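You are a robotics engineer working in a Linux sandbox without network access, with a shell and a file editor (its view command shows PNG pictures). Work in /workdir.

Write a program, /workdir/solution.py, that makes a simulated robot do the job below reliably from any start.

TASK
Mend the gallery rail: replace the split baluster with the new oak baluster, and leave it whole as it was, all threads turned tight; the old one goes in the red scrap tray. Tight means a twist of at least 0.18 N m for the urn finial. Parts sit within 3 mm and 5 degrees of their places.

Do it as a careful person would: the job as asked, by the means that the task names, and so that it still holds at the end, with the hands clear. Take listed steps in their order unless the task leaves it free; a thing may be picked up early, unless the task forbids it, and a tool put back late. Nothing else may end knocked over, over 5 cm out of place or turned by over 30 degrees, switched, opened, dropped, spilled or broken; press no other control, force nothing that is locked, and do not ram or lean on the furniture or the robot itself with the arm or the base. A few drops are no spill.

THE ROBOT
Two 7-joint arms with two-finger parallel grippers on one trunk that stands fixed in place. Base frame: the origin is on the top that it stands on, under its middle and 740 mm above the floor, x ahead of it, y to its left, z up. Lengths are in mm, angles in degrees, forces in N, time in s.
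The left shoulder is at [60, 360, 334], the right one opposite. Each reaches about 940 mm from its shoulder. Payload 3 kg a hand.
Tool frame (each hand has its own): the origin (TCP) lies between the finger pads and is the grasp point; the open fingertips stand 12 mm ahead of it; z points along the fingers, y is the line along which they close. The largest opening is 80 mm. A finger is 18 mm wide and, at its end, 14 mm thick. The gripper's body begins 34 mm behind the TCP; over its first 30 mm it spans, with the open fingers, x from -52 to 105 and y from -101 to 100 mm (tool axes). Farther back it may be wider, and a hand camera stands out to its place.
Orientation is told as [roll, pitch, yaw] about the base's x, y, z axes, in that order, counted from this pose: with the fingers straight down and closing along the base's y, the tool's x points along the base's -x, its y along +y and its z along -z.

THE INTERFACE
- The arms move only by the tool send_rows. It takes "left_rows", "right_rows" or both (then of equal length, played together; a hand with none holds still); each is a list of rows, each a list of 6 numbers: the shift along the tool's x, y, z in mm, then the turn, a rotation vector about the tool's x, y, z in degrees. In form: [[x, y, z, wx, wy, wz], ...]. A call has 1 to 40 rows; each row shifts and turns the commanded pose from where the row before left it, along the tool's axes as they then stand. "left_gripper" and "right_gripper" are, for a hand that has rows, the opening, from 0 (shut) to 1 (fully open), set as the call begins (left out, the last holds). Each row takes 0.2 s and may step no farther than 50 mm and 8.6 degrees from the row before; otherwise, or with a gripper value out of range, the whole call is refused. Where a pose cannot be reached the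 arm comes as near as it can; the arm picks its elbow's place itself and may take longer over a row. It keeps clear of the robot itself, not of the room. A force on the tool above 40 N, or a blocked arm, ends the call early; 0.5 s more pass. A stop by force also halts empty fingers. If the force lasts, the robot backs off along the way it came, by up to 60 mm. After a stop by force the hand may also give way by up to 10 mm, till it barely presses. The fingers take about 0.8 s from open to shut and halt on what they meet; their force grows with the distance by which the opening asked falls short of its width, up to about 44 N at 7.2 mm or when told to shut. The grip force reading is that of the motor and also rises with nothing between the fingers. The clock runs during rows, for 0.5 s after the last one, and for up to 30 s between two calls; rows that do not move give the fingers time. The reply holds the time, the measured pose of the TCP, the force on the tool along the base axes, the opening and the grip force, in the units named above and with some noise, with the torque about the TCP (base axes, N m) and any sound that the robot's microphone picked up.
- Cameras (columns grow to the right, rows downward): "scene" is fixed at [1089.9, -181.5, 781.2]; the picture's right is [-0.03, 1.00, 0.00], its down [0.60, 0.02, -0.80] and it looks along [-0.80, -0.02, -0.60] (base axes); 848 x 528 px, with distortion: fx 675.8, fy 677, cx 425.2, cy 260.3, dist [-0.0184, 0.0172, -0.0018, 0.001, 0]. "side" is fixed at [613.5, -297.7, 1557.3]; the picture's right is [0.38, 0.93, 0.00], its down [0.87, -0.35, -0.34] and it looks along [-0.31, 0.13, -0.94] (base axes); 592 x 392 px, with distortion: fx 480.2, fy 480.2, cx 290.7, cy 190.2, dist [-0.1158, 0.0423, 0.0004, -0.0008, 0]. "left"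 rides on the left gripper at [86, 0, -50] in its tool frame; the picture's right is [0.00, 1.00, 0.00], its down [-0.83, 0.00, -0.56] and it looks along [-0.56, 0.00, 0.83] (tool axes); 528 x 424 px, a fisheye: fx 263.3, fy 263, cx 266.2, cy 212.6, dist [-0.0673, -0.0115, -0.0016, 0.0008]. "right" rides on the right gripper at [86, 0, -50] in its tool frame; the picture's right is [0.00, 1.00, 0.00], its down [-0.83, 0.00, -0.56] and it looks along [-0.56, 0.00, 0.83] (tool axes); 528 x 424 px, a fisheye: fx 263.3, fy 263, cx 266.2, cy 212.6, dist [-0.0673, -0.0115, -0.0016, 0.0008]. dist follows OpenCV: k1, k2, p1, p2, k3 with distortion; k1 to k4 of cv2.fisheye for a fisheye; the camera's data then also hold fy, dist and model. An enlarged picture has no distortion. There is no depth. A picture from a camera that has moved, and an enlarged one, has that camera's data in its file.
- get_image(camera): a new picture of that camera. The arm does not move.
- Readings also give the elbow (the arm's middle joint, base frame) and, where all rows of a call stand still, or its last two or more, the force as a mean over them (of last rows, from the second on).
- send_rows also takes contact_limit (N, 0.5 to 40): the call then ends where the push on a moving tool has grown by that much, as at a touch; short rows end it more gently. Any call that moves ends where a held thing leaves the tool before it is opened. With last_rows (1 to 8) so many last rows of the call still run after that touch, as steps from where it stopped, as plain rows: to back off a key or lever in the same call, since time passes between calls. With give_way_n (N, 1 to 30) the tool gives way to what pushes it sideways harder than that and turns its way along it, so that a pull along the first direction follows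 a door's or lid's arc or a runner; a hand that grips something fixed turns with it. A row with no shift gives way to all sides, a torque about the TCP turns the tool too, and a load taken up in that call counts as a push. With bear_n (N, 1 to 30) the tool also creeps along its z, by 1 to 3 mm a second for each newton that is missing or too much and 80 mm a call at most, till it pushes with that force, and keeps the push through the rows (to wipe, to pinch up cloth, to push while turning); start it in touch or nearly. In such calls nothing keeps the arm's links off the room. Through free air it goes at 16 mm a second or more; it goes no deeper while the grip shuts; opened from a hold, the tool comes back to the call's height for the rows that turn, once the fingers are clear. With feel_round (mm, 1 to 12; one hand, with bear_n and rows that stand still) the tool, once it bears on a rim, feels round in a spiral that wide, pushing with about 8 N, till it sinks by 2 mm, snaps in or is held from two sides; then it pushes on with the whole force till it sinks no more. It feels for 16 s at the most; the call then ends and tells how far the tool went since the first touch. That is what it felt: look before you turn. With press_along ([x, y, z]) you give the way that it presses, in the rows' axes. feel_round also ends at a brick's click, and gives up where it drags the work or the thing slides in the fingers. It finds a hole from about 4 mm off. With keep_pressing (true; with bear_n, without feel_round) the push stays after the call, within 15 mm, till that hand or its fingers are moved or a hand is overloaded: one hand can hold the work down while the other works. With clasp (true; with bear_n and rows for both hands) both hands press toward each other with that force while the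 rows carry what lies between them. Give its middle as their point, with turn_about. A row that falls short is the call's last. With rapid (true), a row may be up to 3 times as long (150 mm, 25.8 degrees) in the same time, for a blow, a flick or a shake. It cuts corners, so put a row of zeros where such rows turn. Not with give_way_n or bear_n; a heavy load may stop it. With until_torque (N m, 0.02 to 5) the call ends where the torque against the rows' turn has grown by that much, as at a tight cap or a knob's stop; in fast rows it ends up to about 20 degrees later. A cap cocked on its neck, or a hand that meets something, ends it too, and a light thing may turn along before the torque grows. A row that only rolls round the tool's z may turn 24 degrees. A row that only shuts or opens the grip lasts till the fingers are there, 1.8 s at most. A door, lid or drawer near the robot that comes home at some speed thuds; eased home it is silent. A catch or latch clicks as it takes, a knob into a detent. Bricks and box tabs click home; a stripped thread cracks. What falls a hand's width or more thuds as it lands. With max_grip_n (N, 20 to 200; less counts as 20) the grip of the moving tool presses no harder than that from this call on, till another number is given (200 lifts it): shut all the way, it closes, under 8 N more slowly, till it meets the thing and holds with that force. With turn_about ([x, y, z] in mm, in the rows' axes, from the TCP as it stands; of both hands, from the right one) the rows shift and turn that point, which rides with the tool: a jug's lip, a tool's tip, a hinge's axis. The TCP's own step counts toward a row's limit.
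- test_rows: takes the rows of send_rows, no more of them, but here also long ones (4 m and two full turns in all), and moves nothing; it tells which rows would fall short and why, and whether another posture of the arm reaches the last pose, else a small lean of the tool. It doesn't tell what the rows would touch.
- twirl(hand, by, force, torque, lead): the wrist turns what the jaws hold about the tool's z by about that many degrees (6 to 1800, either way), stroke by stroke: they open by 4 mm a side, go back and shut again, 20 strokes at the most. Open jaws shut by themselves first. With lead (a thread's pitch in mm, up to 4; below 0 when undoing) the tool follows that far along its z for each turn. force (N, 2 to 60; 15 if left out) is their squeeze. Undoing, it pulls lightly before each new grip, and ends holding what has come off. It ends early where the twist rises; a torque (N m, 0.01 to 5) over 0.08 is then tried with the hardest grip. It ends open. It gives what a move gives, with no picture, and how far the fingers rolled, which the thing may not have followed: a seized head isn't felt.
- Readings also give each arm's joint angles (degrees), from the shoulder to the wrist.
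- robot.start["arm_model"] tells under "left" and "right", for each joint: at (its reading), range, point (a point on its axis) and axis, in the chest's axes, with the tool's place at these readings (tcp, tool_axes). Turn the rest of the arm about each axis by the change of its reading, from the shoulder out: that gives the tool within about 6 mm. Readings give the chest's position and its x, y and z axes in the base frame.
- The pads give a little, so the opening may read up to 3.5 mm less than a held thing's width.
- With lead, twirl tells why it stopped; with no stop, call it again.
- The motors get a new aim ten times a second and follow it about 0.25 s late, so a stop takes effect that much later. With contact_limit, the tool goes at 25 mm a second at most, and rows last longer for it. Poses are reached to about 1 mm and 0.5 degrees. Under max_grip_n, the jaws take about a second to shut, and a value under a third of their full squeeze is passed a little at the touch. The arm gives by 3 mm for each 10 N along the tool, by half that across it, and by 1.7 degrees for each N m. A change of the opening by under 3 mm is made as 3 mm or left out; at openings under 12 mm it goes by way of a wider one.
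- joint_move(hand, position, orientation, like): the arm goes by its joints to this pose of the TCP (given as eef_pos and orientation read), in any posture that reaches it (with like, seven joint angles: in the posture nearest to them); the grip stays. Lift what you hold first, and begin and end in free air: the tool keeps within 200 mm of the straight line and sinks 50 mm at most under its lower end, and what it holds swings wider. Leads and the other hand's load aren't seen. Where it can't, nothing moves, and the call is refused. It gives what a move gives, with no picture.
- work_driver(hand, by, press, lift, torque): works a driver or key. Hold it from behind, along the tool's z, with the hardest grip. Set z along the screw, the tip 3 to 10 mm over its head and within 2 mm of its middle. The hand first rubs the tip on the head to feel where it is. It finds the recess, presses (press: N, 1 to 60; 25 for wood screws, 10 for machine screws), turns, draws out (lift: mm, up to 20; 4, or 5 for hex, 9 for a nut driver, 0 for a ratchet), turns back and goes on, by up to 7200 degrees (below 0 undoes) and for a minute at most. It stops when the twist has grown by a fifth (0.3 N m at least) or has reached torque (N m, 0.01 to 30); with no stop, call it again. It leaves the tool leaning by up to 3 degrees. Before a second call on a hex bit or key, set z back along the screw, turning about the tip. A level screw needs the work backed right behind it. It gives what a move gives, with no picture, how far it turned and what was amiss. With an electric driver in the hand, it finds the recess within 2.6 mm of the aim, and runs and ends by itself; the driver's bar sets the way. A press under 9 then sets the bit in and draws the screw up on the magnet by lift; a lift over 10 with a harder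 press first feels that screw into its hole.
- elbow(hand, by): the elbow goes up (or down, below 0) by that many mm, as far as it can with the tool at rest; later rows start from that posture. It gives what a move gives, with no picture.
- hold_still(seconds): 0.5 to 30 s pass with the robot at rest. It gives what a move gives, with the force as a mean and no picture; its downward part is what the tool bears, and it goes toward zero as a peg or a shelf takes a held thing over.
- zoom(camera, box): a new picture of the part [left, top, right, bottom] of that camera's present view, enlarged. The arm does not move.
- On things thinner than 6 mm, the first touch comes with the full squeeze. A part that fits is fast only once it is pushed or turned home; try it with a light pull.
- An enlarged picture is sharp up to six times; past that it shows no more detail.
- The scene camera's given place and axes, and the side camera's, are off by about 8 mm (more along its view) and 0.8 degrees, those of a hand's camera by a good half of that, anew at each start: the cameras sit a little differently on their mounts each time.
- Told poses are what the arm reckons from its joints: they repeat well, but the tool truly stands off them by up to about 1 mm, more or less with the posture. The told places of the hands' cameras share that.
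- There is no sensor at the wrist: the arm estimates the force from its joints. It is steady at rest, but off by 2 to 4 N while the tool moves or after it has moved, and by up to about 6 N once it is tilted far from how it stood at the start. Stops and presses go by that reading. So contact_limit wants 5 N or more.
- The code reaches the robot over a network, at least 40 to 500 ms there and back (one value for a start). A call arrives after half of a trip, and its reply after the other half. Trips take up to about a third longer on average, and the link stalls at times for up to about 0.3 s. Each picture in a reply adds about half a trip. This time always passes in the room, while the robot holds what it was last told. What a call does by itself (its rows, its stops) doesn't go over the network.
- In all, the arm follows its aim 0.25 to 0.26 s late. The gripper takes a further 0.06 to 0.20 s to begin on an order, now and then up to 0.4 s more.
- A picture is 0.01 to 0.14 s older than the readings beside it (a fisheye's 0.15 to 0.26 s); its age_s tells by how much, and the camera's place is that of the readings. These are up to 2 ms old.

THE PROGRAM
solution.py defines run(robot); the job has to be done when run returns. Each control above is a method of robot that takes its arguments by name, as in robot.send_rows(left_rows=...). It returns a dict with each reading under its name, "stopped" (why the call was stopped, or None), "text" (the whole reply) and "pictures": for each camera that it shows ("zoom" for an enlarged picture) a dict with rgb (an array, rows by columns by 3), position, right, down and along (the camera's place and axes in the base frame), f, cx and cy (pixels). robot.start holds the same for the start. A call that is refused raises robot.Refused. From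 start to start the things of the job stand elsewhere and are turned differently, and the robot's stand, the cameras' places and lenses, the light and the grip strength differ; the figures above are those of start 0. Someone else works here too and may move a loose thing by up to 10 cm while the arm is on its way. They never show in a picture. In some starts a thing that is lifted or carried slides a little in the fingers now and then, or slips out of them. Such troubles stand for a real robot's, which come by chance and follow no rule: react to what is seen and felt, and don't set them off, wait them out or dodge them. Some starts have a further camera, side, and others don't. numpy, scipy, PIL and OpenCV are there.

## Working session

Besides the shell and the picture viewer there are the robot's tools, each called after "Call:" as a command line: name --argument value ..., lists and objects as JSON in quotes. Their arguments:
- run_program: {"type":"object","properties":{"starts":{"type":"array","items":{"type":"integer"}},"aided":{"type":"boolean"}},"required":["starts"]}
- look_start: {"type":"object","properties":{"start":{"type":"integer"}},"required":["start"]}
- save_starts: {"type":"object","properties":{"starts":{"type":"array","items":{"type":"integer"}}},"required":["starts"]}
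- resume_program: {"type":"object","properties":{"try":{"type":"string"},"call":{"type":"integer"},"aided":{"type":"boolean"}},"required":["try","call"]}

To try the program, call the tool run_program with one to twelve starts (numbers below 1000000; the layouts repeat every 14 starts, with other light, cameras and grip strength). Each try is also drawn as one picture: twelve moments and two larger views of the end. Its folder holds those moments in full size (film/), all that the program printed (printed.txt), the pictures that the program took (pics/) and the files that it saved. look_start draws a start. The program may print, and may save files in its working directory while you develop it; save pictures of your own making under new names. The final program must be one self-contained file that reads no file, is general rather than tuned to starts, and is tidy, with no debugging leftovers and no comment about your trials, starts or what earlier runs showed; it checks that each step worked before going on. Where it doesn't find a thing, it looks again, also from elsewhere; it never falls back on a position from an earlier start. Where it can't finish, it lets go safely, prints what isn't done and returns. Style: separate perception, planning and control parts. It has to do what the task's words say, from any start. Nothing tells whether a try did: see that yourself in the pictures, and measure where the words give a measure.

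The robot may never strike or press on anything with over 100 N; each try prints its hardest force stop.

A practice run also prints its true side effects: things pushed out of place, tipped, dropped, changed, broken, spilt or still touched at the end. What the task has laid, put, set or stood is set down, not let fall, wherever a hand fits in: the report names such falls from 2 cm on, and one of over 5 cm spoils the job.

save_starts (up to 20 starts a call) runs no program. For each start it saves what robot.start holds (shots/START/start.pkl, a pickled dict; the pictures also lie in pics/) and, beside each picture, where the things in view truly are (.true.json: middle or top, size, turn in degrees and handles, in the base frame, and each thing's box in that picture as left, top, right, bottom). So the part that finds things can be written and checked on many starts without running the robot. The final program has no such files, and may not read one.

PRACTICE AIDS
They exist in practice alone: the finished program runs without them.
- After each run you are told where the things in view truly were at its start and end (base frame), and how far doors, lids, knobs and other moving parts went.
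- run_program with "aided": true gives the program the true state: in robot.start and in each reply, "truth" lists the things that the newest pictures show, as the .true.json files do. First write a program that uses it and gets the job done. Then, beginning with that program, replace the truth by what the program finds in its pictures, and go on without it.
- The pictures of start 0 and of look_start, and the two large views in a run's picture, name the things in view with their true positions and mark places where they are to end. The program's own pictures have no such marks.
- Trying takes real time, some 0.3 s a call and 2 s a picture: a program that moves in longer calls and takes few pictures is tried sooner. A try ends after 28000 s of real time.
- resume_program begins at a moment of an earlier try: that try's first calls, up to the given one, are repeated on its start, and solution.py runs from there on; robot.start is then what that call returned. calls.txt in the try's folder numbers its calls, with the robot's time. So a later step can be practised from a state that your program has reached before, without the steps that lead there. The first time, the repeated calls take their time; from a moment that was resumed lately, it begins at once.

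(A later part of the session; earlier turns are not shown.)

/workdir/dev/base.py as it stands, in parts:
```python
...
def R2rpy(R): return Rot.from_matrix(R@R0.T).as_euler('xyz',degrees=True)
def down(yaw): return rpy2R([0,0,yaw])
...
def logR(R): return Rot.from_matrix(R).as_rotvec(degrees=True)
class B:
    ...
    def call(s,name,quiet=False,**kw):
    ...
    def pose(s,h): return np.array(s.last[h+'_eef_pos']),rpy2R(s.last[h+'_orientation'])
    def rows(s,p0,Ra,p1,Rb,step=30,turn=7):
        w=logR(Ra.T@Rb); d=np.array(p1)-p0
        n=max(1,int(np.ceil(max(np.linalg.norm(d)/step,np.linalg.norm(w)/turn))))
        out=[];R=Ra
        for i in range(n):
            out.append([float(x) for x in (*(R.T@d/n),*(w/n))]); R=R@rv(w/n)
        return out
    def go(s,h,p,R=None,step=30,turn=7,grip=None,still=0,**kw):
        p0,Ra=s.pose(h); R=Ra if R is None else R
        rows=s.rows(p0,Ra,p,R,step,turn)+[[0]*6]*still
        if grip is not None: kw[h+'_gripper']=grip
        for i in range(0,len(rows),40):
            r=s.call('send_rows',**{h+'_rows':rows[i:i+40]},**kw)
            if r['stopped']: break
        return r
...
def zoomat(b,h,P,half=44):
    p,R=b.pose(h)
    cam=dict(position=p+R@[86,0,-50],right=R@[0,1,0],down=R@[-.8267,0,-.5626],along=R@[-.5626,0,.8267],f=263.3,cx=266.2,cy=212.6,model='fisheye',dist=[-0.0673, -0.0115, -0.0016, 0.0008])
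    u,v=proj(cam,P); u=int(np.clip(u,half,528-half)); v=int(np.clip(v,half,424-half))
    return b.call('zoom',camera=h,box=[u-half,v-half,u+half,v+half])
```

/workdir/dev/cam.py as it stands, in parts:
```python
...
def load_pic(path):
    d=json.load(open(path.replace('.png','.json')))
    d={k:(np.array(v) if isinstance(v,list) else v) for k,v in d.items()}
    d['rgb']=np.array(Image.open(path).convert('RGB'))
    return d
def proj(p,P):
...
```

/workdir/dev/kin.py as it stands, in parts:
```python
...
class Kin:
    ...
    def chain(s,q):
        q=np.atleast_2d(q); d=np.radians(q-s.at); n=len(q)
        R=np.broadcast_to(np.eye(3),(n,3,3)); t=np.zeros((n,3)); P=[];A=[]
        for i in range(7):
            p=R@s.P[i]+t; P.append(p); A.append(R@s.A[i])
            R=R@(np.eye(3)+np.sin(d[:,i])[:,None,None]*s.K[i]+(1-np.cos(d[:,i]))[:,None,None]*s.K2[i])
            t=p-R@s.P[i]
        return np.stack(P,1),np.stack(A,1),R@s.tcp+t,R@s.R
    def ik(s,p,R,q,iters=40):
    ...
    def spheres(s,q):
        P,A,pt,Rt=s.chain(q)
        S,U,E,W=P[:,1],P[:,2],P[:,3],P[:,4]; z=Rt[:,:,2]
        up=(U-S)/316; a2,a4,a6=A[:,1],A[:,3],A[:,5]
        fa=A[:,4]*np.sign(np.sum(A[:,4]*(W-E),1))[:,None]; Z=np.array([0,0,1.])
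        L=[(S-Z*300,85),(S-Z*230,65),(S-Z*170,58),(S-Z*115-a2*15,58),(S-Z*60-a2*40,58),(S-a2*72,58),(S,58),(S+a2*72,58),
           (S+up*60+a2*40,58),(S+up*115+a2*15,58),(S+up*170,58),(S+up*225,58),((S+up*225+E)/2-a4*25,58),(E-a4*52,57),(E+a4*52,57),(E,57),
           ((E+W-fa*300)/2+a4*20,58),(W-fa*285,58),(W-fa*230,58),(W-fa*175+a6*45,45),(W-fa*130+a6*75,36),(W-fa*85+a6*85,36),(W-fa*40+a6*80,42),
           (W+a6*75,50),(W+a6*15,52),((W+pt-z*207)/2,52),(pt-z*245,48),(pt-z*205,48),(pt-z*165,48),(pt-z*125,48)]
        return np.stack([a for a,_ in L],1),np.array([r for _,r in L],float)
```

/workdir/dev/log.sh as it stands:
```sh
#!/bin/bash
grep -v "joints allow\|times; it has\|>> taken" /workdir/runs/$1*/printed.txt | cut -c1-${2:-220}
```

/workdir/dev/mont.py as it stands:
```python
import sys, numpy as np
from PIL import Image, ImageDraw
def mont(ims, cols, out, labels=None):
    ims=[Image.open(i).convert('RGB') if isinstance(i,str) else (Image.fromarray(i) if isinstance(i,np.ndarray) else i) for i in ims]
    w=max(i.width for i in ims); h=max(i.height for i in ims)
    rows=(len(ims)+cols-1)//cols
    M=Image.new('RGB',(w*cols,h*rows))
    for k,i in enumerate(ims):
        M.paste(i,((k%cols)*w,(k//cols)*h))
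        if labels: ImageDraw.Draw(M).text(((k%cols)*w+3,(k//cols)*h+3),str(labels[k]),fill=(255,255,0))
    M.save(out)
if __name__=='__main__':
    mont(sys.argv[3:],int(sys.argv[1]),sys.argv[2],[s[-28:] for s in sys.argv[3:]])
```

View /workdir/dev/view/a.png

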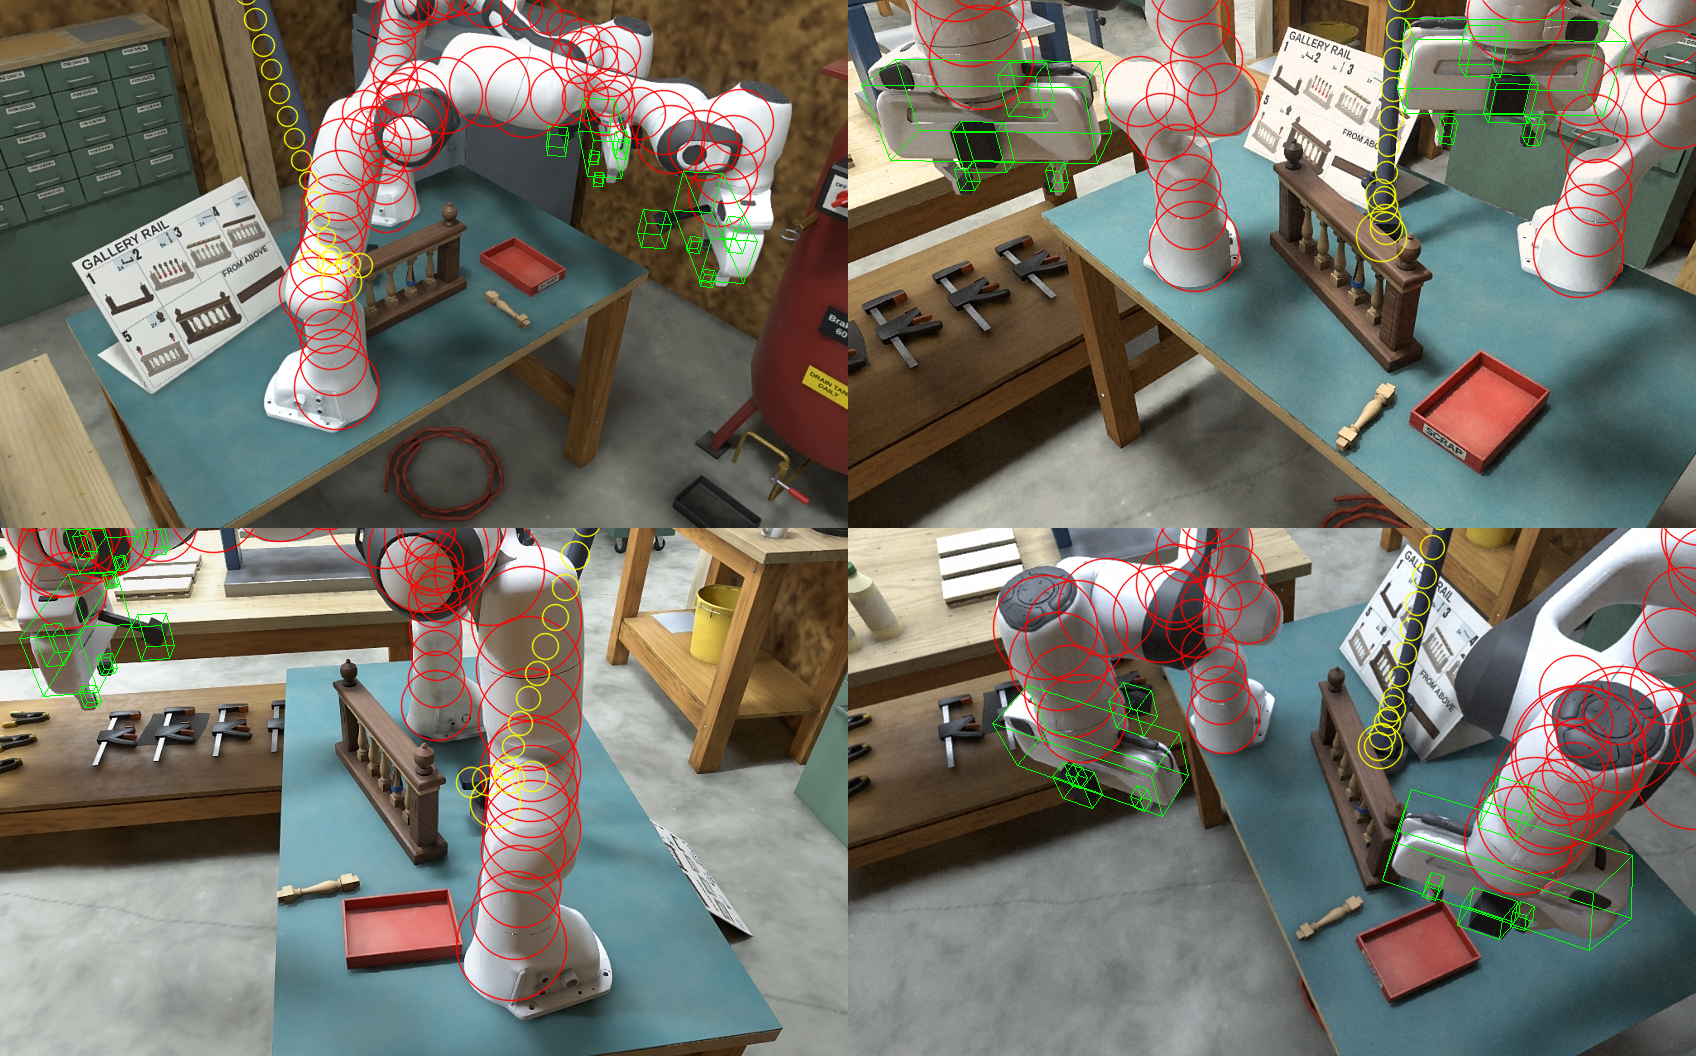

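```bash
cd /workdir/dev; python3 - <<'E'
import re
s=open('kin.py').read()
s=s.replace("a2,a4,a6=A[:,1],A[:,3],A[:,5]","m=-np.sign(s.P[0,1]); a2,a4,a6=m*A[:,1],m*A[:,3],m*A[:,5]").replace("(pt-z*245,48)","(pt-z*270,48),(pt-z*240,48)")
open('kin.py','w').write(s)
E
cat > e4.py <<'E'
def lookpose(T,az,el,dist,low=True):
    a,e=np.radians([az,el]); v=np.array([np.cos(a)*np.cos(e),np.sin(a)*np.cos(e),-np.sin(e)])
    y=np.array([-np.sin(a),np.cos(a),0])*(1 if low else -1)
    dn=np.cross(v,y)
    Rc=np.array([y,dn,v]).T; Ct=np.array([[0,1,0],[-.8267,0,-.5626],[-.5626,0,.8267]]).T
    R=Rc@Ct.T
    return np.array(T)-v*dist-R@[86,0,-50],R
def run(robot):
    b=B(robot); d=pickle.load(open('/workdir/shots/7/start.pkl','rb'))
    K={h:Kin(d['arm_model'][h]) for h in('left','right')}
    rng=np.random.default_rng(0); shots=[]
    def jm(h,p,R):
        k=K[h]; q0=np.array(b.last[h+'_joint angles'])
        Q,ok=k.ik(p,R,np.vstack([q0,q0+rng.normal(0,40,(100,7))]))
        Q=Q[ok]; C,r=k.spheres(Q)
        o='left' if h=='right' else 'right'
        C2,r2=K[o].spheres(b.last[o+'_joint angles'])
        gap=(np.linalg.norm(C[:,:,None]-C2[0],axis=-1)-r[:,None]-r2).min((1,2))
        cost=np.abs(Q-q0).sum(1)+20*np.maximum(0,40-gap)+10*np.maximum(0,450-C[:,15,2])
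        q=Q[np.argmin(cost)]; print('want',q.round(1),gap[np.argmin(cost)].round())
        try: b.call('joint_move',hand=h,position=[float(x) for x in p],orientation=[float(x) for x in R2rpy(R)],like=[float(x) for x in q]); return True
        except robot.Refused as e: print('REFUSED',e); return False
    def snap(h,name,pts,half):
        for P in pts:
            r=zoomat(b,h,P,half); p=r['pictures']['zoom']; shots.append(dict(p,name=name,hand=h,pose=b.pose(h)))
    c=np.array([257.6,57,0]); u=np.array([.682,.731,0]); n=np.array([-.731,.682,0]); Z=np.array([0,0,1.])
    h='right'
    def view(name,T,az,el,dist,pts,half,low=True,up=True):
        p,R=lookpose(T,az,el,dist,low)
        if up:
            p0,Ra=b.pose(h)
            if p0[2]<300: b.go(h,[p0[0],p0[1],300],Ra)
            if not jm(h,np.array([p[0],p[1],max(p[2],300)]),R): return
        b.go(h,p,R,still=1); snap(h,name,pts,half)
    s=c+u*56
    view('front',c+Z*100,137,12,260,[c+Z*100],190)
    snap(h,'frontz',[c+u*a+Z*z for a,z in[(-168,110),(-56,90),(56,120),(168,110),(56,210)]],75)
    snap(h,'hand',[s+Z*230],110)
    view('close',s+Z*60,137,14,150,[s+Z*50,c+Z*60,c+Z*130,s+u*112+Z*160,s+Z*120],50,up=False)
    view('mort',s+Z*30,137,35,150,[s+Z*30],44,up=False)
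    view('end',c+u*168+Z*130,190,14,200,[c+u*168+Z*130,c+u*168+Z*30],60)
    snap(h,'hand2',[s+Z*230],80)
    view('newbal',[454,32,11],148,88,150,[[454,32,11]],130,low=False)
    view('sub',np.array([325,1,14.])+168*np.array([.545,.839,0]),148,75,150,[np.array([325,1,14.])+168*np.array([.545,.839,0])],50,low=False)
    b.go(h,[500,-100,400],None)
    jm(h,np.array([550,-130,467.]),down(0))
    pickle.dump(shots,open('shots.pkl','wb'))
E
cat base.py kin.py e4.py > ../solution.py; tail -1 ../runs/005_start7/calls.txt
```

```text
91 504.0 s get_image
```

Call:
resume_program --try "005_start7" --call 90

```text
start 7: the program crashed; ended at 519 s after 18 calls; force stops 2, the hardest at 40 N; side effects: gallery split is still touched; picture: runs/007_start7/film.png
truly, at the start (base frame, mm): gallery base rail middle [258.0, 57.0, 95.0], turned 47.0 degrees; oak baluster middle [182.0, -25.0, 90.0], turned 47.0 degrees; oak baluster middle [220.0, 16.0, 90.0], turned 47.0 degrees; oak baluster middle [258.0, 57.0, 90.0], turned 47.0 degrees; oak baluster middle [451.0, 34.0, 11.0], turned 58.0 degrees; oak baluster middle [335.0, 139.0, 90.0], turned 47.0 degrees; mortised sub rail middle [258.0, 57.0, 157.0], turned 47.0 degrees; molded top rail middle [258.0, 57.0, 173.0], turned 47.0 degrees; urn finial middle [144.0, -66.0, 209.0], turned 47.0 degrees; urn finial middle [373.0, 180.0, 209.0], turned 47.0 degrees; split baluster middle [297.0, 98.0, 90.0], turned 47.0 degrees; red scrap tray top [559.0, 247.0, 4.0], turned 45.0 degrees
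truly, at the end (base frame, mm): gallery base rail middle [258.0, 57.0, 95.0], turned 47.0 degrees; oak baluster middle [181.0, -25.0, 90.0], turned 47.0 degrees; oak baluster middle [219.0, 16.0, 90.0], turned 47.0 degrees; oak baluster middle [258.0, 57.0, 90.0], turned 47.0 degrees; oak baluster middle [454.0, 32.0, 11.0], turned 58.0 degrees; oak baluster middle [334.0, 139.0, 90.0], turned 47.0 degrees; mortised sub rail middle [325.0, 1.0, 7.0], turned 57.0 degrees; molded top rail middle [240.0, 210.0, 9.0], turned 47.0 degrees; urn finial middle [471.0, 470.0, 28.0], turned 90.0 degrees; urn finial middle [400.0, 400.0, 28.0], turned 45.0 degrees; split baluster middle [295.0, 99.0, 138.0], turned 47.0 degrees; red scrap tray top [559.0, 247.0, 4.0], turned 45.0 degrees; red scrap tray middle [559.0, 247.0, 15.0], turned 45.0 degrees
imes; it has an f, cx and cy of its own
#14 zoom {'camera': 'right', 'box': [55, 293, 155, 393]} [0.5s] ['zoom']  
    >> 1.11 times; it has an f, cx and cy of its own
#15 zoom {'camera': 'right', 'box': [210, 257, 310, 357]} [0.6s] ['zoom']  
    >> 4.23 times; it has an f, cx and cy of its own
#16 send_rows {} [0.8s] []  
    t 518.1 p [334.3, 60.2, 115.8] o [-0.2, -39.3, 137.0] F [10.6, -12.4, -1.7] M [1.73, 1.55, 0.05] w 80.0 0.0 q [-16.2, 36.3, 62.1, 137.3, 15.9, 28.6, -109.6]
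    >> right hand out of reach, approached as far as the arm can: row 2 (row 2: the arm would meet the other arm; short by 9.0 mm and 5.0 degrees) | right joints allow a turn about the tool's z of: [0.0, -150.0] | stops so far: 2, the hardest at 40 N
#17 zoom {'camera': 'right', 'box': [220, 130, 308, 218]} [0.5s] ['zoom']  
    >> 5.69 times; it has an f, cx and cy of its own
#18 send_rows {} [0.6s] []  
    t 519.1 p [333.8, 59.9, 117.0] o [-0.2, -39.6, 137.0] F [10.4, -10.5, -3.8] M [1.59, 1.6, 0.08] w 80.0 0.0 q [-16.6, 36.4, 62.5, 137.4, 16.1, 28.7, -109.7]
    >> right hand out of reach, approached as far as the arm can: row 1 (row 1: the arm would meet the other arm; short by 24.0 mm and 0.0 degrees) | right joints allow a turn about the tool's z of: [0.0, -30.0] | stops so far: 2, the hardest at 40 N
Traceback (most recent call last):
  File "solution.py", line 143, in run
    view('end',c+u*168+Z*130,190,14,200,[c+u*168+Z*130,c+u*168+Z*30],60)
    ~~~~^^^^^^^^^^^^^^^^^^^^^^^^^^^^^^^^^^^^^^^^^^^^^^^^^^^^^^^^^^^^^^^^
  File "solution.py", line 135, in view
    if not jm(h,np.array([p[0],p[1],max(p[2],300)]),R): return
           ~~^^^^^^^^^^^^^^^^^^^^^^^^^^^^^^^^^^^^^^^^^
  File "solution.py", line 122, in jm
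    q=Q[np.argmin(cost)]; print('want',q.round(1),gap[np.argmin(cost)].round())
        ~~~~~~~~~^^^^^^
ValueError: attempt to get argmin of an empty sequence
```

```bash
cd /workdir; dev/log.sh 007 260 | grep -v zoom | head -14; cd runs/007_start7/pics;  python3 /workdir/dev/mont.py 4 /workdir/dev/view/a.png $(ls *zoom.png | tail -n 13 | head -8)
```

```text
want [  23.8   -8.2    4.9  136.    43.7   74.5 -129.2] 144.0
#1 joint_move {'hand': 'right', 'position': [372.88121247775723, -50.50146978374984, 300.0], 'orientation': [0.0, -43.76326090556522, 137.0], 'like': [23.846459903020342, -8.167644770978914, 4.914312699112814, 136.0186044617054, 43.67507374408106, 74.506338335
    t 508.4 p [372.6, -50.7, 299.9] o [-0.2, -43.9, 137.4] F [-0.2, -0.2, -0.5] M [0.29, 0.3, -0.1] w 80.0 0.0 q [28.3, -8.1, 0.6, 136.1, 43.2, 74.2, -129.1]
    >> stops so far: 1, the hardest at 40 N
#2 send_rows {} [0.9s] []  
    t 510.2 p [373.0, -50.9, 177.3] o [0.5, -43.7, 136.5] F [0.1, -0.4, 0.6] M [0.17, 0.33, 0.04] w 80.0 0.1 q [28.8, 5.4, 2.0, 139.5, 48.9, 61.2, -140.4]
#10 send_rows {} [2.0s] [] STOP stopped in row 6 (left hand): the force on the tool passed its limit at 40 N (the readings are from after the stop) (hand on the other arm); the commanded pose is now the measured one
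    t 515.8 p [335.0, 56.9, 120.4] o [-0.1, -42.6, 137.3] F [-0.4, 0.0, 0.0] M [0.18, 0.25, -0.17] w 80.0 0.0 q [-19.2, 38.3, 63.9, 137.2, 16.9, 30.5, -111.8]
#16 send_rows {} [0.8s] []  
    t 518.1 p [334.3, 60.2, 115.8] o [-0.2, -39.3, 137.0] F [10.6, -12.4, -1.7] M [1.73, 1.55, 0.05] w 80.0 0.0 q [-16.2, 36.3, 62.1, 137.3, 15.9, 28.6, -109.6]
#18 send_rows {} [0.6s] []  
    t 519.1 p [333.8, 59.9, 117.0] o [-0.2, -39.6, 137.0] F [10.4, -10.5, -3.8] M [1.59, 1.6, 0.08] w 80.0 0.0 q [-16.6, 36.4, 62.5, 137.4, 16.1, 28.7, -109.7]
Traceback (most recent call last):
```

View /workdir/dev/view/a.png

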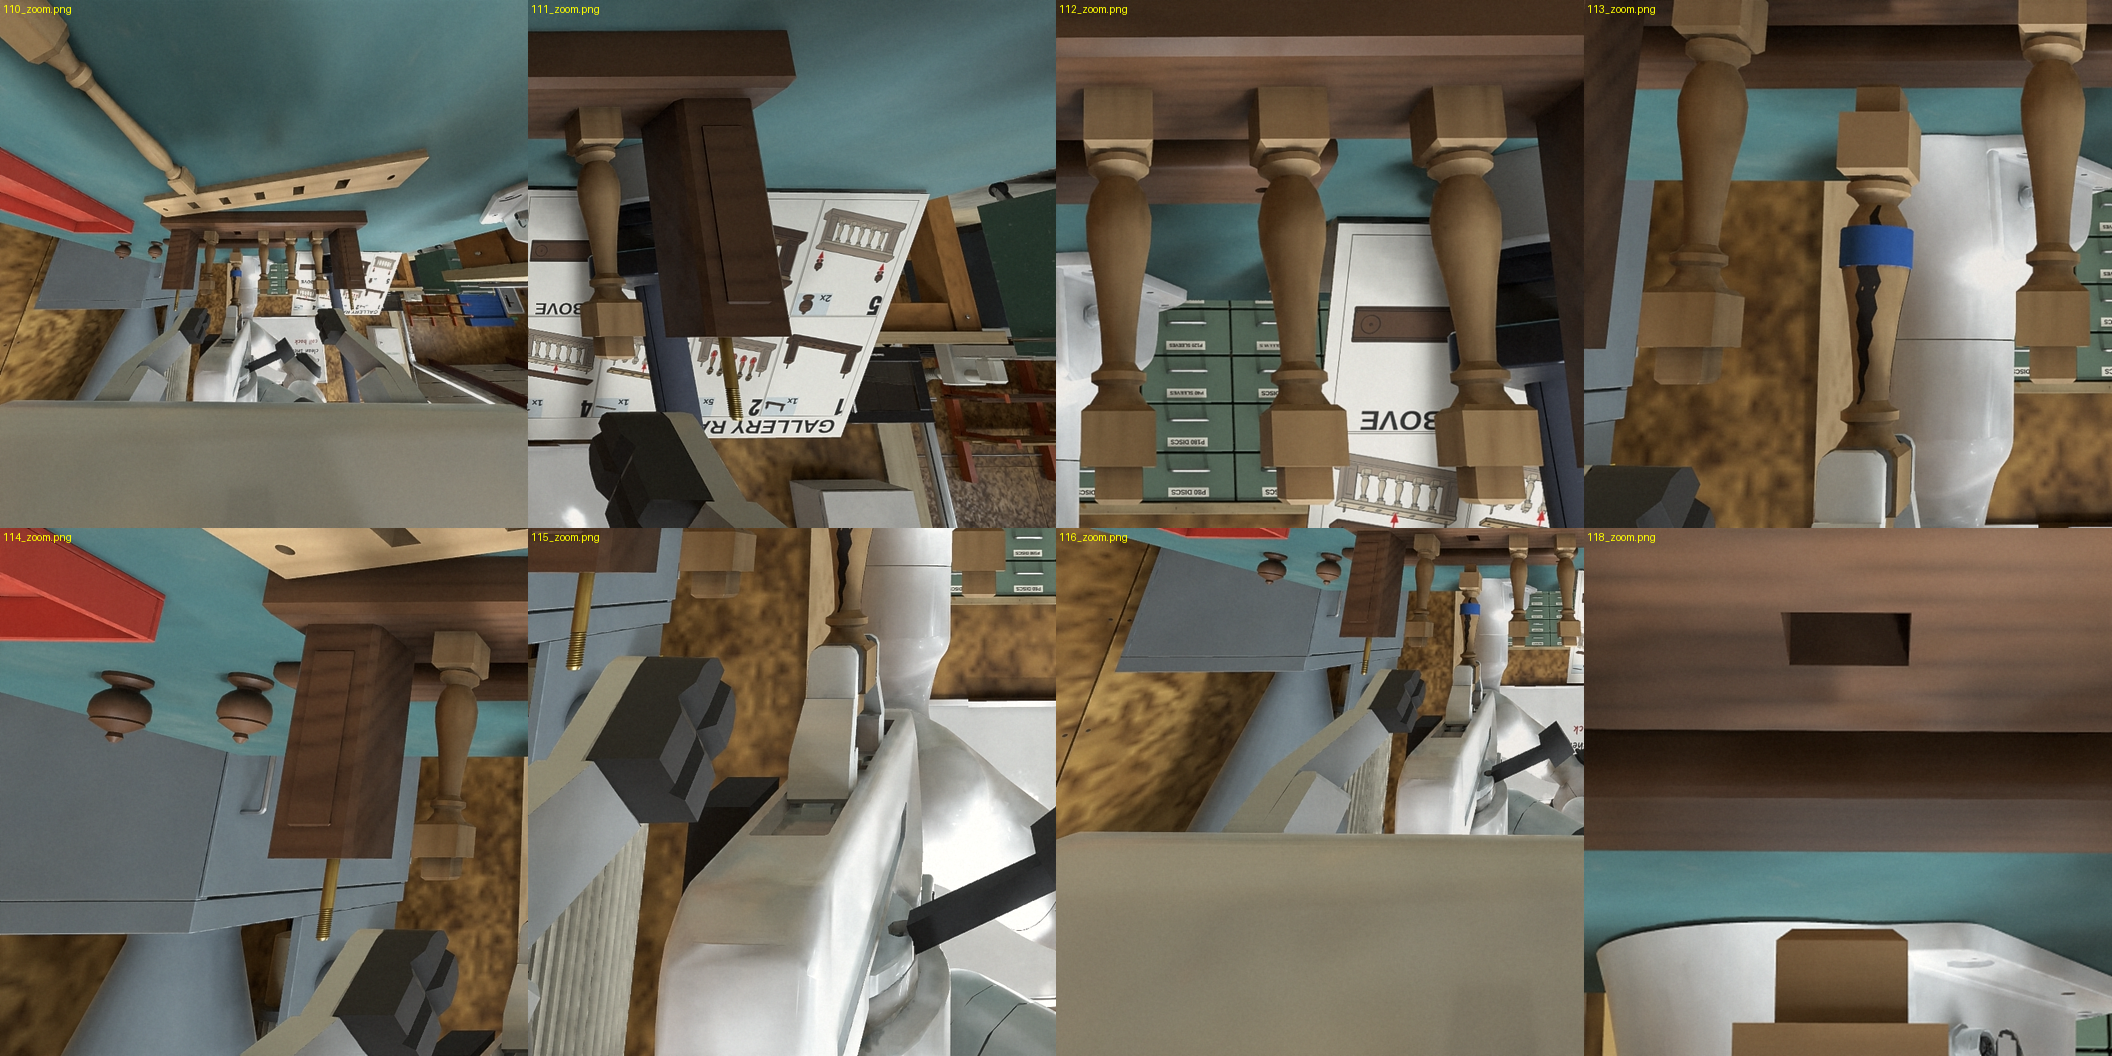

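```bash
cd /workdir/dev; cat >> cam.py <<'E'
def rect(p,O,U,V,ur,vr,s=8,grid=10):
    us=np.arange(ur[0],ur[1],1/s); vs=np.arange(vr[1],vr[0],-1/s)
    A,B=np.meshgrid(us,vs)
    uv,ok=proj(p,np.array(O)+A[...,None]*np.array(U)+B[...,None]*np.array(V)); uv[~ok]=-99
    o=cv2.remap(p['rgb'],uv[...,0].astype('f4'),uv[...,1].astype('f4'),cv2.INTER_CUBIC)
    o=(255*(o/255.)**.7).astype('u1')
    for u in range(int(np.ceil(ur[0]/grid))*grid,int(ur[1]),grid):
        x=int(round((u-ur[0])*s)); o[::4,x]=(0,255,255); cv2.putText(o,str(u),(x+2,12),0,.4,(255,255,0))
    for v in range(int(np.ceil((vr[0]+.5)/grid))*grid,int(vr[1]),grid):
        y=int(round((vr[1]-v)*s)); o[y,::4]=(0,255,255); cv2.putText(o,str(v),(2,y-2),0,.4,(255,255,0))
    return o
E
cat > o5.py <<'E'
from cam import *; from mont import mont
D='/workdir/runs/007_start7/pics/'
c=np.array([257.6,57,0]); u=np.array([.682,.731,0]); n=np.array([-.731,.682,0]); Z=np.array([0,0,1.])
a=rect(load_pic(D+'112_zoom.png'),c,u,Z,(-85,-25),(20,170),7)
b=rect(load_pic(D+'113_zoom.png'),c,u,Z,(30,80),(55,205),7)
d=rect(load_pic(D+'114_zoom.png'),c-n*20,u,Z,(135,205),(0,150),7)
e=rect(load_pic(D+'111_zoom.png'),c,u,Z,(-205,-135),(50,200),7)
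Image.fromarray(np.hstack([a,b,d,e])).save('view/a.png')
E
python3 o5.py
```

```text
(no output)
```

View /workdir/dev/view/a.png

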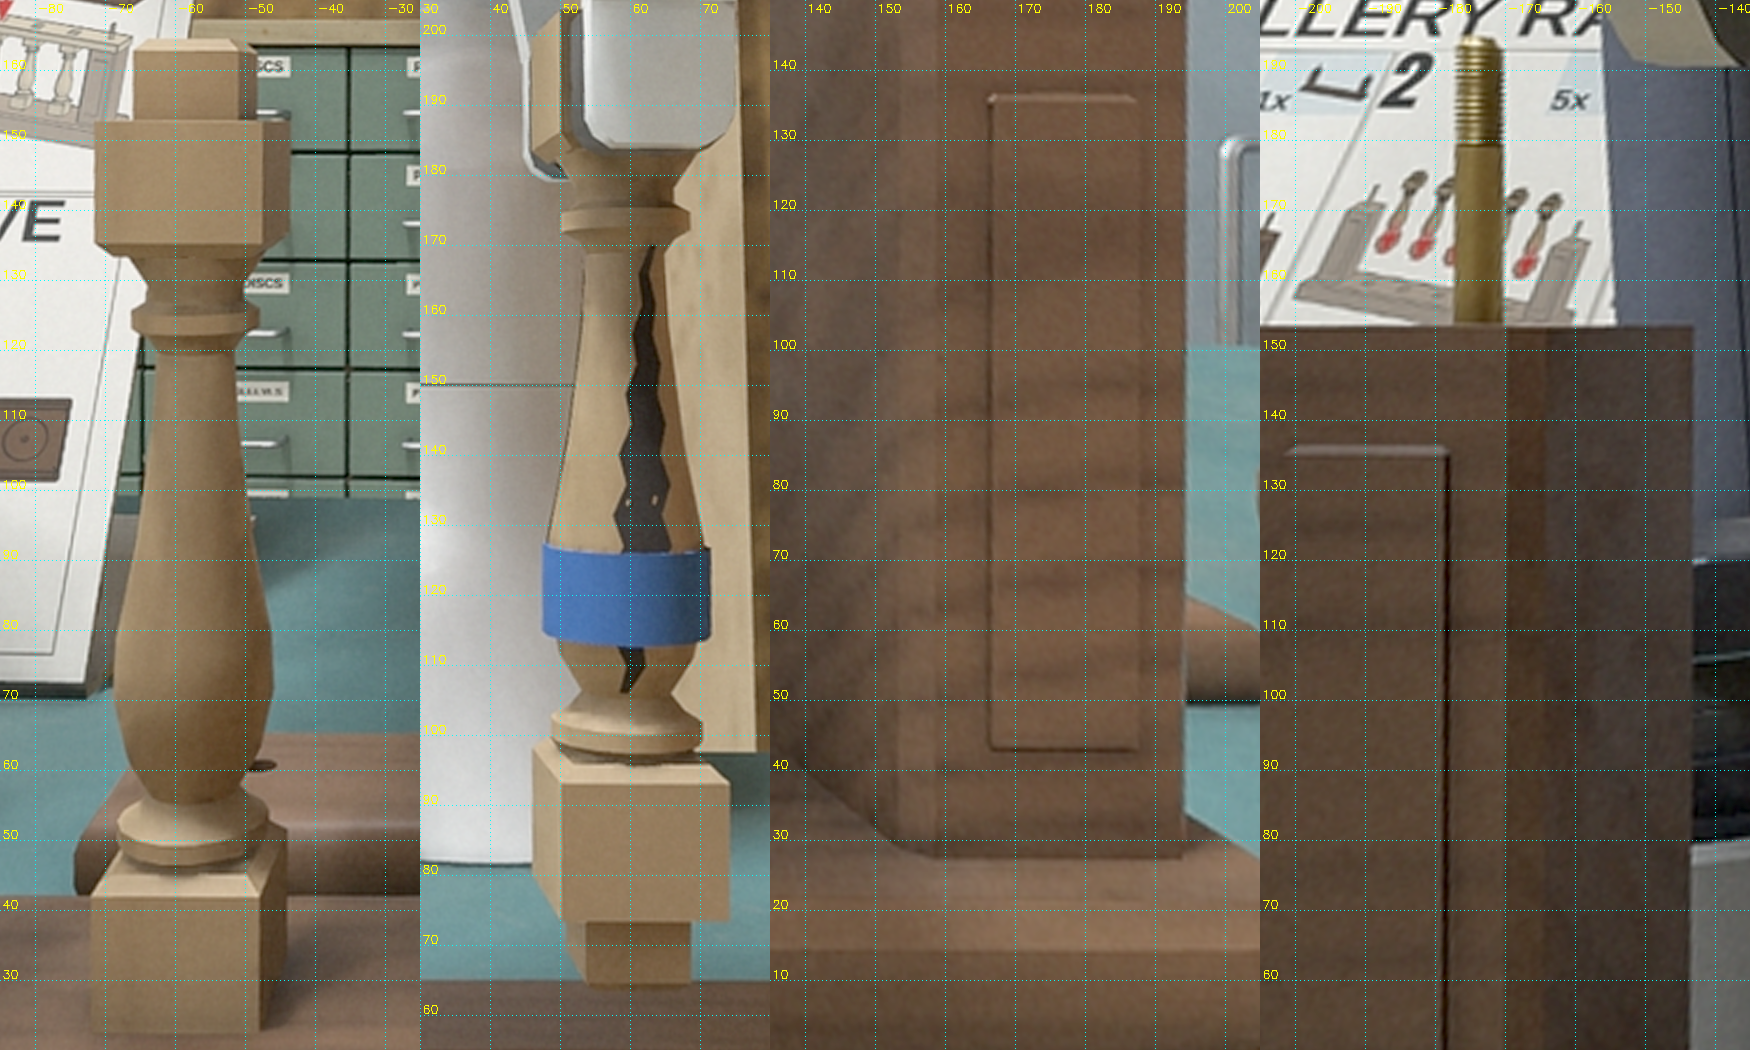

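```bash
cd /workdir/dev; cat > e5.py <<'E'
def run(robot):
    b=B(robot); d=robot.start
    K={h:Kin(d['arm_model'][h]) for h in('left','right')}
    h='left'; k=K[h]
    def jm(q):
        _,_,p,R=k.chain(q); q0=np.array(b.last[h+'_joint angles']); t0=b.last['time_s']
        try: b.call('joint_move',quiet=True,hand=h,position=[float(x) for x in p[0]],orientation=[float(x) for x in R2rpy(R[0])],like=[float(x) for x in q])
        except robot.Refused as e: print('REFUSED',e)
        q1=np.array(b.last[h+'_joint angles']); p1,R1=b.pose(h)
        print('dq',(q-q0).round(),'err',(q1-q).round(1),'dt',round(b.last['time_s']-t0,1),(p1-p[0]).round(1),logR(R1@R[0].T).round(1),b.last['stopped'],[l for l in b.last['text'].split('\n') if not l.startswith(('left_','right_','time_s','chest'))])
    np.set_printoptions(suppress=True,linewidth=200)
    rng=np.random.default_rng(1)
    q=k.at.copy()
    for t,(p,yaw) in enumerate([([530,394,443],0)]*4+[([400,250,400],60),([400,250,400],-100),([300,100,420],100),([450,450,330],0),([440,450,330],0),([440,450,330],150)]):
        Q,ok=k.ik(np.array(p,float),down(yaw),q+rng.normal(0,25,(30,7)))
        Q=Q[ok]; E=k.chain(Q)[0][:,3,2]; Q=Q[E>560]
        q=Q[0]; jm(q)
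    tgt=np.array([420,300,330.]); R=down(30)
    for rep in range(3):
        for i in range(5):
            p0,Ra=b.pose(h); b.call('send_rows',quiet=True,left_rows=b.rows(p0,Ra,tgt,R)+[[0]*6]*(rep==2)); p1,R1=b.pose(h)
            print((p1-tgt).round(1),logR(R1@R.T).round(2),b.last['left_contact_force'],b.last.get('left_mean force'))
        pic=b.call('zoom',quiet=True,camera=h,box=[200,200,300,300])['pictures']['zoom']
        print('cam',R1.T@(pic['position']-p1),R1.T@pic['along'],R1.T@pic['right'])
        for i in range(4):
            b.call('send_rows',quiet=True,left_rows=[[0,0,1,0,0,0]]*3); p1,R1=b.pose(h)
            print('  down',(p1-tgt).round(1),logR(R1@R.T).round(2),b.last['left_contact_force'])
        tgt=tgt+[-50,-60,10]; R=down(30+40*rep)
    r=robot.test_rows(left_rows=[[0,0,50,0,0,0],[0,0,0,0,0,200],[900,0,0,0,0,0]]); print(r)
    r=robot.test_rows(left_rows=[[0,0,50,0,0,0]]); print(r)
E
cat base.py kin.py e5.py > ../solution.py
```

```text
(no output)
```

Call:
run_program --starts '[7]' --aided true

```text
start 7: the program ran to its end; ended at 60 s after 42 calls; force stops 0; side effects: none; picture: runs/008_start7/film.png
truly, at the start (base frame, mm): gallery base rail middle [258.0, 57.0, 95.0], turned 47.0 degrees; oak baluster middle [182.0, -25.0, 90.0], turned 47.0 degrees; oak baluster middle [220.0, 16.0, 90.0], turned 47.0 degrees; oak baluster middle [258.0, 57.0, 90.0], turned 47.0 degrees; oak baluster middle [451.0, 34.0, 11.0], turned 58.0 degrees; oak baluster middle [335.0, 139.0, 90.0], turned 47.0 degrees; mortised sub rail middle [258.0, 57.0, 157.0], turned 47.0 degrees; molded top rail middle [258.0, 57.0, 173.0], turned 47.0 degrees; urn finial middle [144.0, -66.0, 209.0], turned 47.0 degrees;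 urn finial middle [373.0, 180.0, 209.0], turned 47.0 degrees; split baluster middle [297.0, 98.0, 90.0], turned 47.0 degrees; red scrap tray top [559.0, 247.0, 4.0], turned 45.0 degrees
truly, at the end (base frame, mm): gallery base rail middle [258.0, 57.0, 95.0], turned 47.0 degrees; oak baluster middle [182.0, -25.0, 90.0], turned 47.0 degrees; oak baluster middle [220.0, 16.0, 90.0], turned 47.0 degrees; oak baluster middle [258.0, 57.0, 90.0], turned 47.0 degrees; oak baluster middle [451.0, 34.0, 11.0], turned 58.0 degrees; oak baluster middle [335.0, 139.0, 90.0], turned 47.0 degrees; mortised sub rail middle [258.0, 57.0, 157.0], turned 47.0 degrees; molded top rail middle [258.0, 57.0, 173.0], turned 47.0 degrees; urn finial middle [144.0, -66.0, 209.0], turned 47.0 degrees; urn finial middle [373.0, 180.0, 209.0], turned 47.0 degrees; split baluster middle [297.0, 98.0, 90.0], turned 47.0 degrees; red scrap tray top [559.0, 247.0, 4.0], turned 45.0 degrees; red scrap tray middle [559.0, 247.0, 15.0], turned 45.0 degrees
e': [34.0, 34.0, 55.0], 'yaw': 47.0, 'tilt': 0, 'foot_top_z': [182.0, 237.0]}, {'name': 'urn finial', 'centre': [373.0, 180.0, 209.0], 'size': [34.0, 34.0, 55.0], 'yaw': 47.0, 'tilt': 0, 'foot_top_z': [182.0, 237.0]}, {'name': 'split baluster', 'centre': [297.0, 98.0, 90.0], 'size': [22.0, 22.0, 142.0], 'yaw': 47.0, 'tilt': 0, 'foot_top_z': [19.0, 161.0]}, {'name': 'red scrap tray', 'top': [559.0, 247.0, 4.0], 'size': [110.0, 170.0], 'yaw': 45.0}, {'name': 'red scrap tray', 'centre': [559.0, 247.0, 15.0], 'size': [120.0, 180.0, 30.0], 'yaw': 45.0, 'tilt': 0, 'foot_top_z': [0.0, 30.0]}], 'pictures': {}}
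{'stopped': None, 'text': 'every row is in reach', 'every row is in reach': '', 'truth': [{'name': 'gallery base rail', 'centre': [258.0, 57.0, 95.0], 'size': [400.0, 68.0, 189.0], 'yaw': 47.0, 'tilt': 0, 'foot_top_z': [0.0, 189.0]}, {'name': 'oak baluster', 'centre': [182.0, -25.0, 90.0], 'size': [22.0, 22.0, 142.0], 'yaw': 47.0, 'tilt': 0, 'foot_top_z': [19.0, 161.0]}, {'name': 'oak baluster', 'centre': [220.0, 16.0, 90.0], 'size': [22.0, 22.0, 142.0], 'yaw': 47.0, 'tilt': 0, 'foot_top_z': [19.0, 161.0]}, {'name': 'oak baluster', 'centre': [258.0, 57.0, 90.0], 'size': [22.0, 22.0, 142.0], 'yaw': 47.0, 'tilt': 0, 'foot_top_z': [19.0, 161.0]}, {'name': 'oak baluster', 'centre': [451.0, 34.0, 11.0], 'size': [22.0, 22.0, 142.0], 'yaw': 58.0, 'tilt': 90, 'foot_top_z': [0.0, 22.0]}, {'name': 'oak baluster', 'centre': [335.0, 139.0, 90.0], 'size': [22.0, 22.0, 142.0], 'yaw': 47.0, 'tilt': 0, 'foot_top_z': [19.0, 161.0]}, {'name': 'mortised sub rail', 'centre': [258.0, 57.0, 157.0], 'size': [380.0, 40.0, 14.0], 'yaw': 47.0, 'tilt': 0, 'foot_top_z': [150.0, 164.0]}, {'name': 'molded top rail', 'centre': [258.0, 57.0, 173.0], 'size': [394.0, 51.0, 18.0], 'yaw': 47.0, 'tilt': 0, 'foot_top_z': [164.0, 182.0]}, {'name': 'urn finial', 'centre': [144.0, -66.0, 209.0], 'size': [34.0, 34.0, 55.0], 'yaw': 47.0, 'tilt': 0, 'foot_top_z': [182.0, 237.0]}, {'name': 'urn finial', 'centre': [373.0, 180.0, 209.0], 'size': [34.0, 34.0, 55.0], 'yaw': 47.0, 'tilt': 0, 'foot_top_z': [182.0, 237.0]}, {'name': 'split baluster', 'centre': [297.0, 98.0, 90.0], 'size': [22.0, 22.0, 142.0], 'yaw': 47.0, 'tilt': 0, 'foot_top_z': [19.0, 161.0]}, {'name': 'red scrap tray', 'top': [559.0, 247.0, 4.0], 'size': [110.0, 170.0], 'yaw': 45.0}, {'name': 'red scrap tray', 'centre': [559.0, 247.0, 15.0], 'size': [120.0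, 180.0, 30.0], 'yaw': 45.0, 'tilt': 0, 'foot_top_z': [0.0, 30.0]}], 'pictures': {}}
```

```bash
cd /workdir; ls runs; cat $(ls -d runs/* | tail -1)/printed.txt | cut -c1-420 | head -46
```

```text
002_start9
003_start7
004_start7
005_start7
007_start7
008_start7
dq [-0. -0.  0.  0.  0. -0. -0.] err [ 0.1 -0.  -0.2  0.1 -0.1 -0.1  0. ] dt 0.8 [-0.1  0.4  0.2] [-0.  0.  0.] None []
dq [ 6. -0. -5. -0. -2.  0.  1.] err [-1.8  0.   1.5  0.1  0.4 -0.1 -0.4] dt 1.1 [-0.1  0.6  0.3] [-0.  0.  0.] None []
dq [ 5. -0. -4. -0. -1.  0.  1.] err [-1.1  0.1  1.  -0.   0.3 -0.  -0.2] dt 0.9 [0.  0.  0.2] [0. 0. 0.] None []
dq [ 35.  -5. -30.  -0. -11.   2.   9.] err [ 0.1  0.  -0.1 -0.1 -0.2 -0.   0.1] dt 1.9 [0.  0.3 0.5] [0.1 0.  0.1] None []
dq [ -8. -16.  26.  23.   6.  -4.  78.] err [ 0.3 -0.2 -0.3  0.2 -0.3 -0.3  0.4] dt 2.7 [-0.4  0.1 -0.4] [-0.  -0.2  0.2] None []
dq [  41.  -15.  -29.   -2.  -24.   11. -137.] err [ 0.1 -0.2 -0.2  0.1 -0.1 -0.   0.2] dt 4.0 [ 0.4  0.6 -0.4] [-0.2 -0.1  0.1] None []
dq [-80.   3.  80.  -2.  61.   1. 169.] err [-0.4 -0.2  0.2  0.   0.4  0.2 -0.2] dt 4.9 [-0.5 -0.2 -0.4] [-0.1  0.2  0.1] None []
dq [   3.   25.  -48.    6.  -34.  -25. -128.] err [-0.6  0.1  0.6  0.   0.1 -0.2 -0.4] dt 3.8 [ 0.3  0.3 -0.2] [ 0.1 -0.1 -0.2] None []
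dq [ 5. -2. -5.  1. -3.  1.  2.] err [-0.  -0.1  0.1  0.2 -0.2 -0.2  0.1] dt 1.0 [-0.3 -0.4 -0.1] [ 0.2 -0.1 -0.1] None []
dq [-54.  -5.  50.  -1.  29.   3. 126.] err [-0.2 -0.1  0.2  0.1  0.2 -0.1 -0.2] dt 3.9 [-0.  -0.3 -0.1] [ 0.1 -0.1 -0.1] None []
[-0.3  0.  -0.4] [-0.09 -0.05 -0.  ] [-0.6, 0.7, -1.1] None
[ 0.7 -0.1  0.8] [-0.17 -0.1   0.2 ] [-1.0, 1.5, -0.5] None
[-0.6  0.3 -0.7] [-0.17 -0.1   0.2 ] [-1.8, 2.1, -1.1] None
[ 0.8 -0.3  0.5] [ 0.33  0.42 -0.3 ] [-1.3, 1.4, -0.8] None
[-0.3  1.1  0. ] [-0.16 -0.32  0.1 ] [-0.6, 2.3, -0.1] None
cam [ 86.03154925  -0.22364229 -50.00012518] [-0.56256679  0.000539    0.82677727] [-0.00104977  1.00002407 -0.00143242]
  down [-0.3  0.6 -3.3] [ 0.01 -0.22 -0.  ] [-0.5, 2.0, -0.2]
  down [-0.4  0.6 -5.8] [ 0.01 -0.22 -0.  ] [1.7, 2.0, -1.6]
  down [-0.3  0.6 -8.9] [ 0.01 -0.22 -0.  ] [-0.8, 0.8, -1.9]
  down [ -0.2   0.9 -11.7] [ 0.01 -0.22 -0.  ] [-1.0, 1.3, 0.0]
[-1.1 -0.1 -0.3] [ 0.06 -0.31  0.1 ] [0.9, 1.5, 0.8] None
[ 0.8 -0.5 -0.4] [-0.06  0.31 -0.  ] [0.0, 1.6, 1.6] None
[0.  0.1 0.5] [-0.01  0.22 -0.  ] [-3.0, 2.3, 0.8] None
[ 0.   0.1 -0.2] [-0.07 -0.27 -0.  ] [-1.9, 2.1, 0.9] None
[0.3 0.4 0.5] [-0.01  0.22  0.1 ] [0.4, 1.4, 0.5] None
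cam [ 85.99714489  -0.21236741 -49.70056308] [-0.5621883  -0.00108969  0.82704199] [-0.00061389  1.00004531  0.00094326]
  down [ 0.3  0.  -3.3] [-0.06  0.31 -0.  ] [-0.6, 1.6, 0.5]
  down [ 0.2  0.1 -5.3] [-0.01  0.22 -0.  ] [-0.7, 1.1, 0.5]
  down [ 0.4  0.2 -8.6] [-0.01  0.22 -0.  ] [-1.3, 1.6, 0.5]
  down [  0.4   0.3 -11.8] [-0.06  0.31 -0.  ] [1.7, 0.4, 0.7]
[-0.5 -0.4 -0.6] [-0.1  -0.28 -0.1 ] [0.9, 2.5, 0.9] None
[-0.4  0.5  0.1] [ 0.38  0.18 -0.2 ] [0.6, 1.5, 0.3] None
[ 0.5 -0.4  0.1] [-0.12  0.26  0.3 ] [-0.8, 2.8, -0.6] None
[-0.1  0.5  0.2] [-0.1  -0.28 -0.2 ] [-0.1, 0.9, -0.6] None
[-0.1 -0.4  0. ] [-0.1  -0.28 -0.2 ] [0.9, 1.1, -0.9] None
cam [ 86.02627327  -0.16131936 -50.19984346] [-0.56146745 -0.00155617  0.82741949] [0.0005045  0.99995341 0.00216431]
  down [-0.3 -0.4 -2.9] [-0.1  -0.28 -0.2 ] [0.0, 2.5, 1.0]
  down [-0.2 -0.2 -5.9] [-0.1  -0.28 -0.2 ] [-1.3, 2.4, 1.0]
  down [ 0.1 -0.4 -9.1] [-0.16 -0.15 -0.2 ] [1.0, 2.3, 0.8]
  down [  0.3  -0.1 -12.2] [-0.1  -0.28 -0.2 ] [-1.0, 1.5, -0.2]
{'stopped': None, 'text': 'left hand would fall short: row 3 (row 3: the arm is stretched; short by 205.0 mm and 0.0 degrees; no clear posture reaches the last pose from here)', 'left hand would fall short': 'row 3 (row 3: the arm is stretched; short by 205.0 mm and 0.0 degrees; no clear posture reaches the last pose from here)', 'truth': [{'name': 'gallery base rail', 'centre': [258.0, 57.0, 95.0], 'size': [400.0, 6
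{'stopped': None, 'text': 'every row is in reach', 'every row is in reach': '', 'truth': [{'name': 'gallery base rail', 'centre': [258.0, 57.0, 95.0], 'size': [400.0, 68.0, 189.0], 'yaw': 47.0, 'tilt': 0, 'foot_top_z': [0.0, 189.0]}, {'name': 'oak baluster', 'centre': [182.0, -25.0, 90.0], 'size': [22.0, 22.0, 142.0], 'yaw': 47.0, 'tilt': 0, 'foot_top_z': [19.0, 161.0]}, {'name': 'oak baluster', 'centre': [220.0, 16.
```

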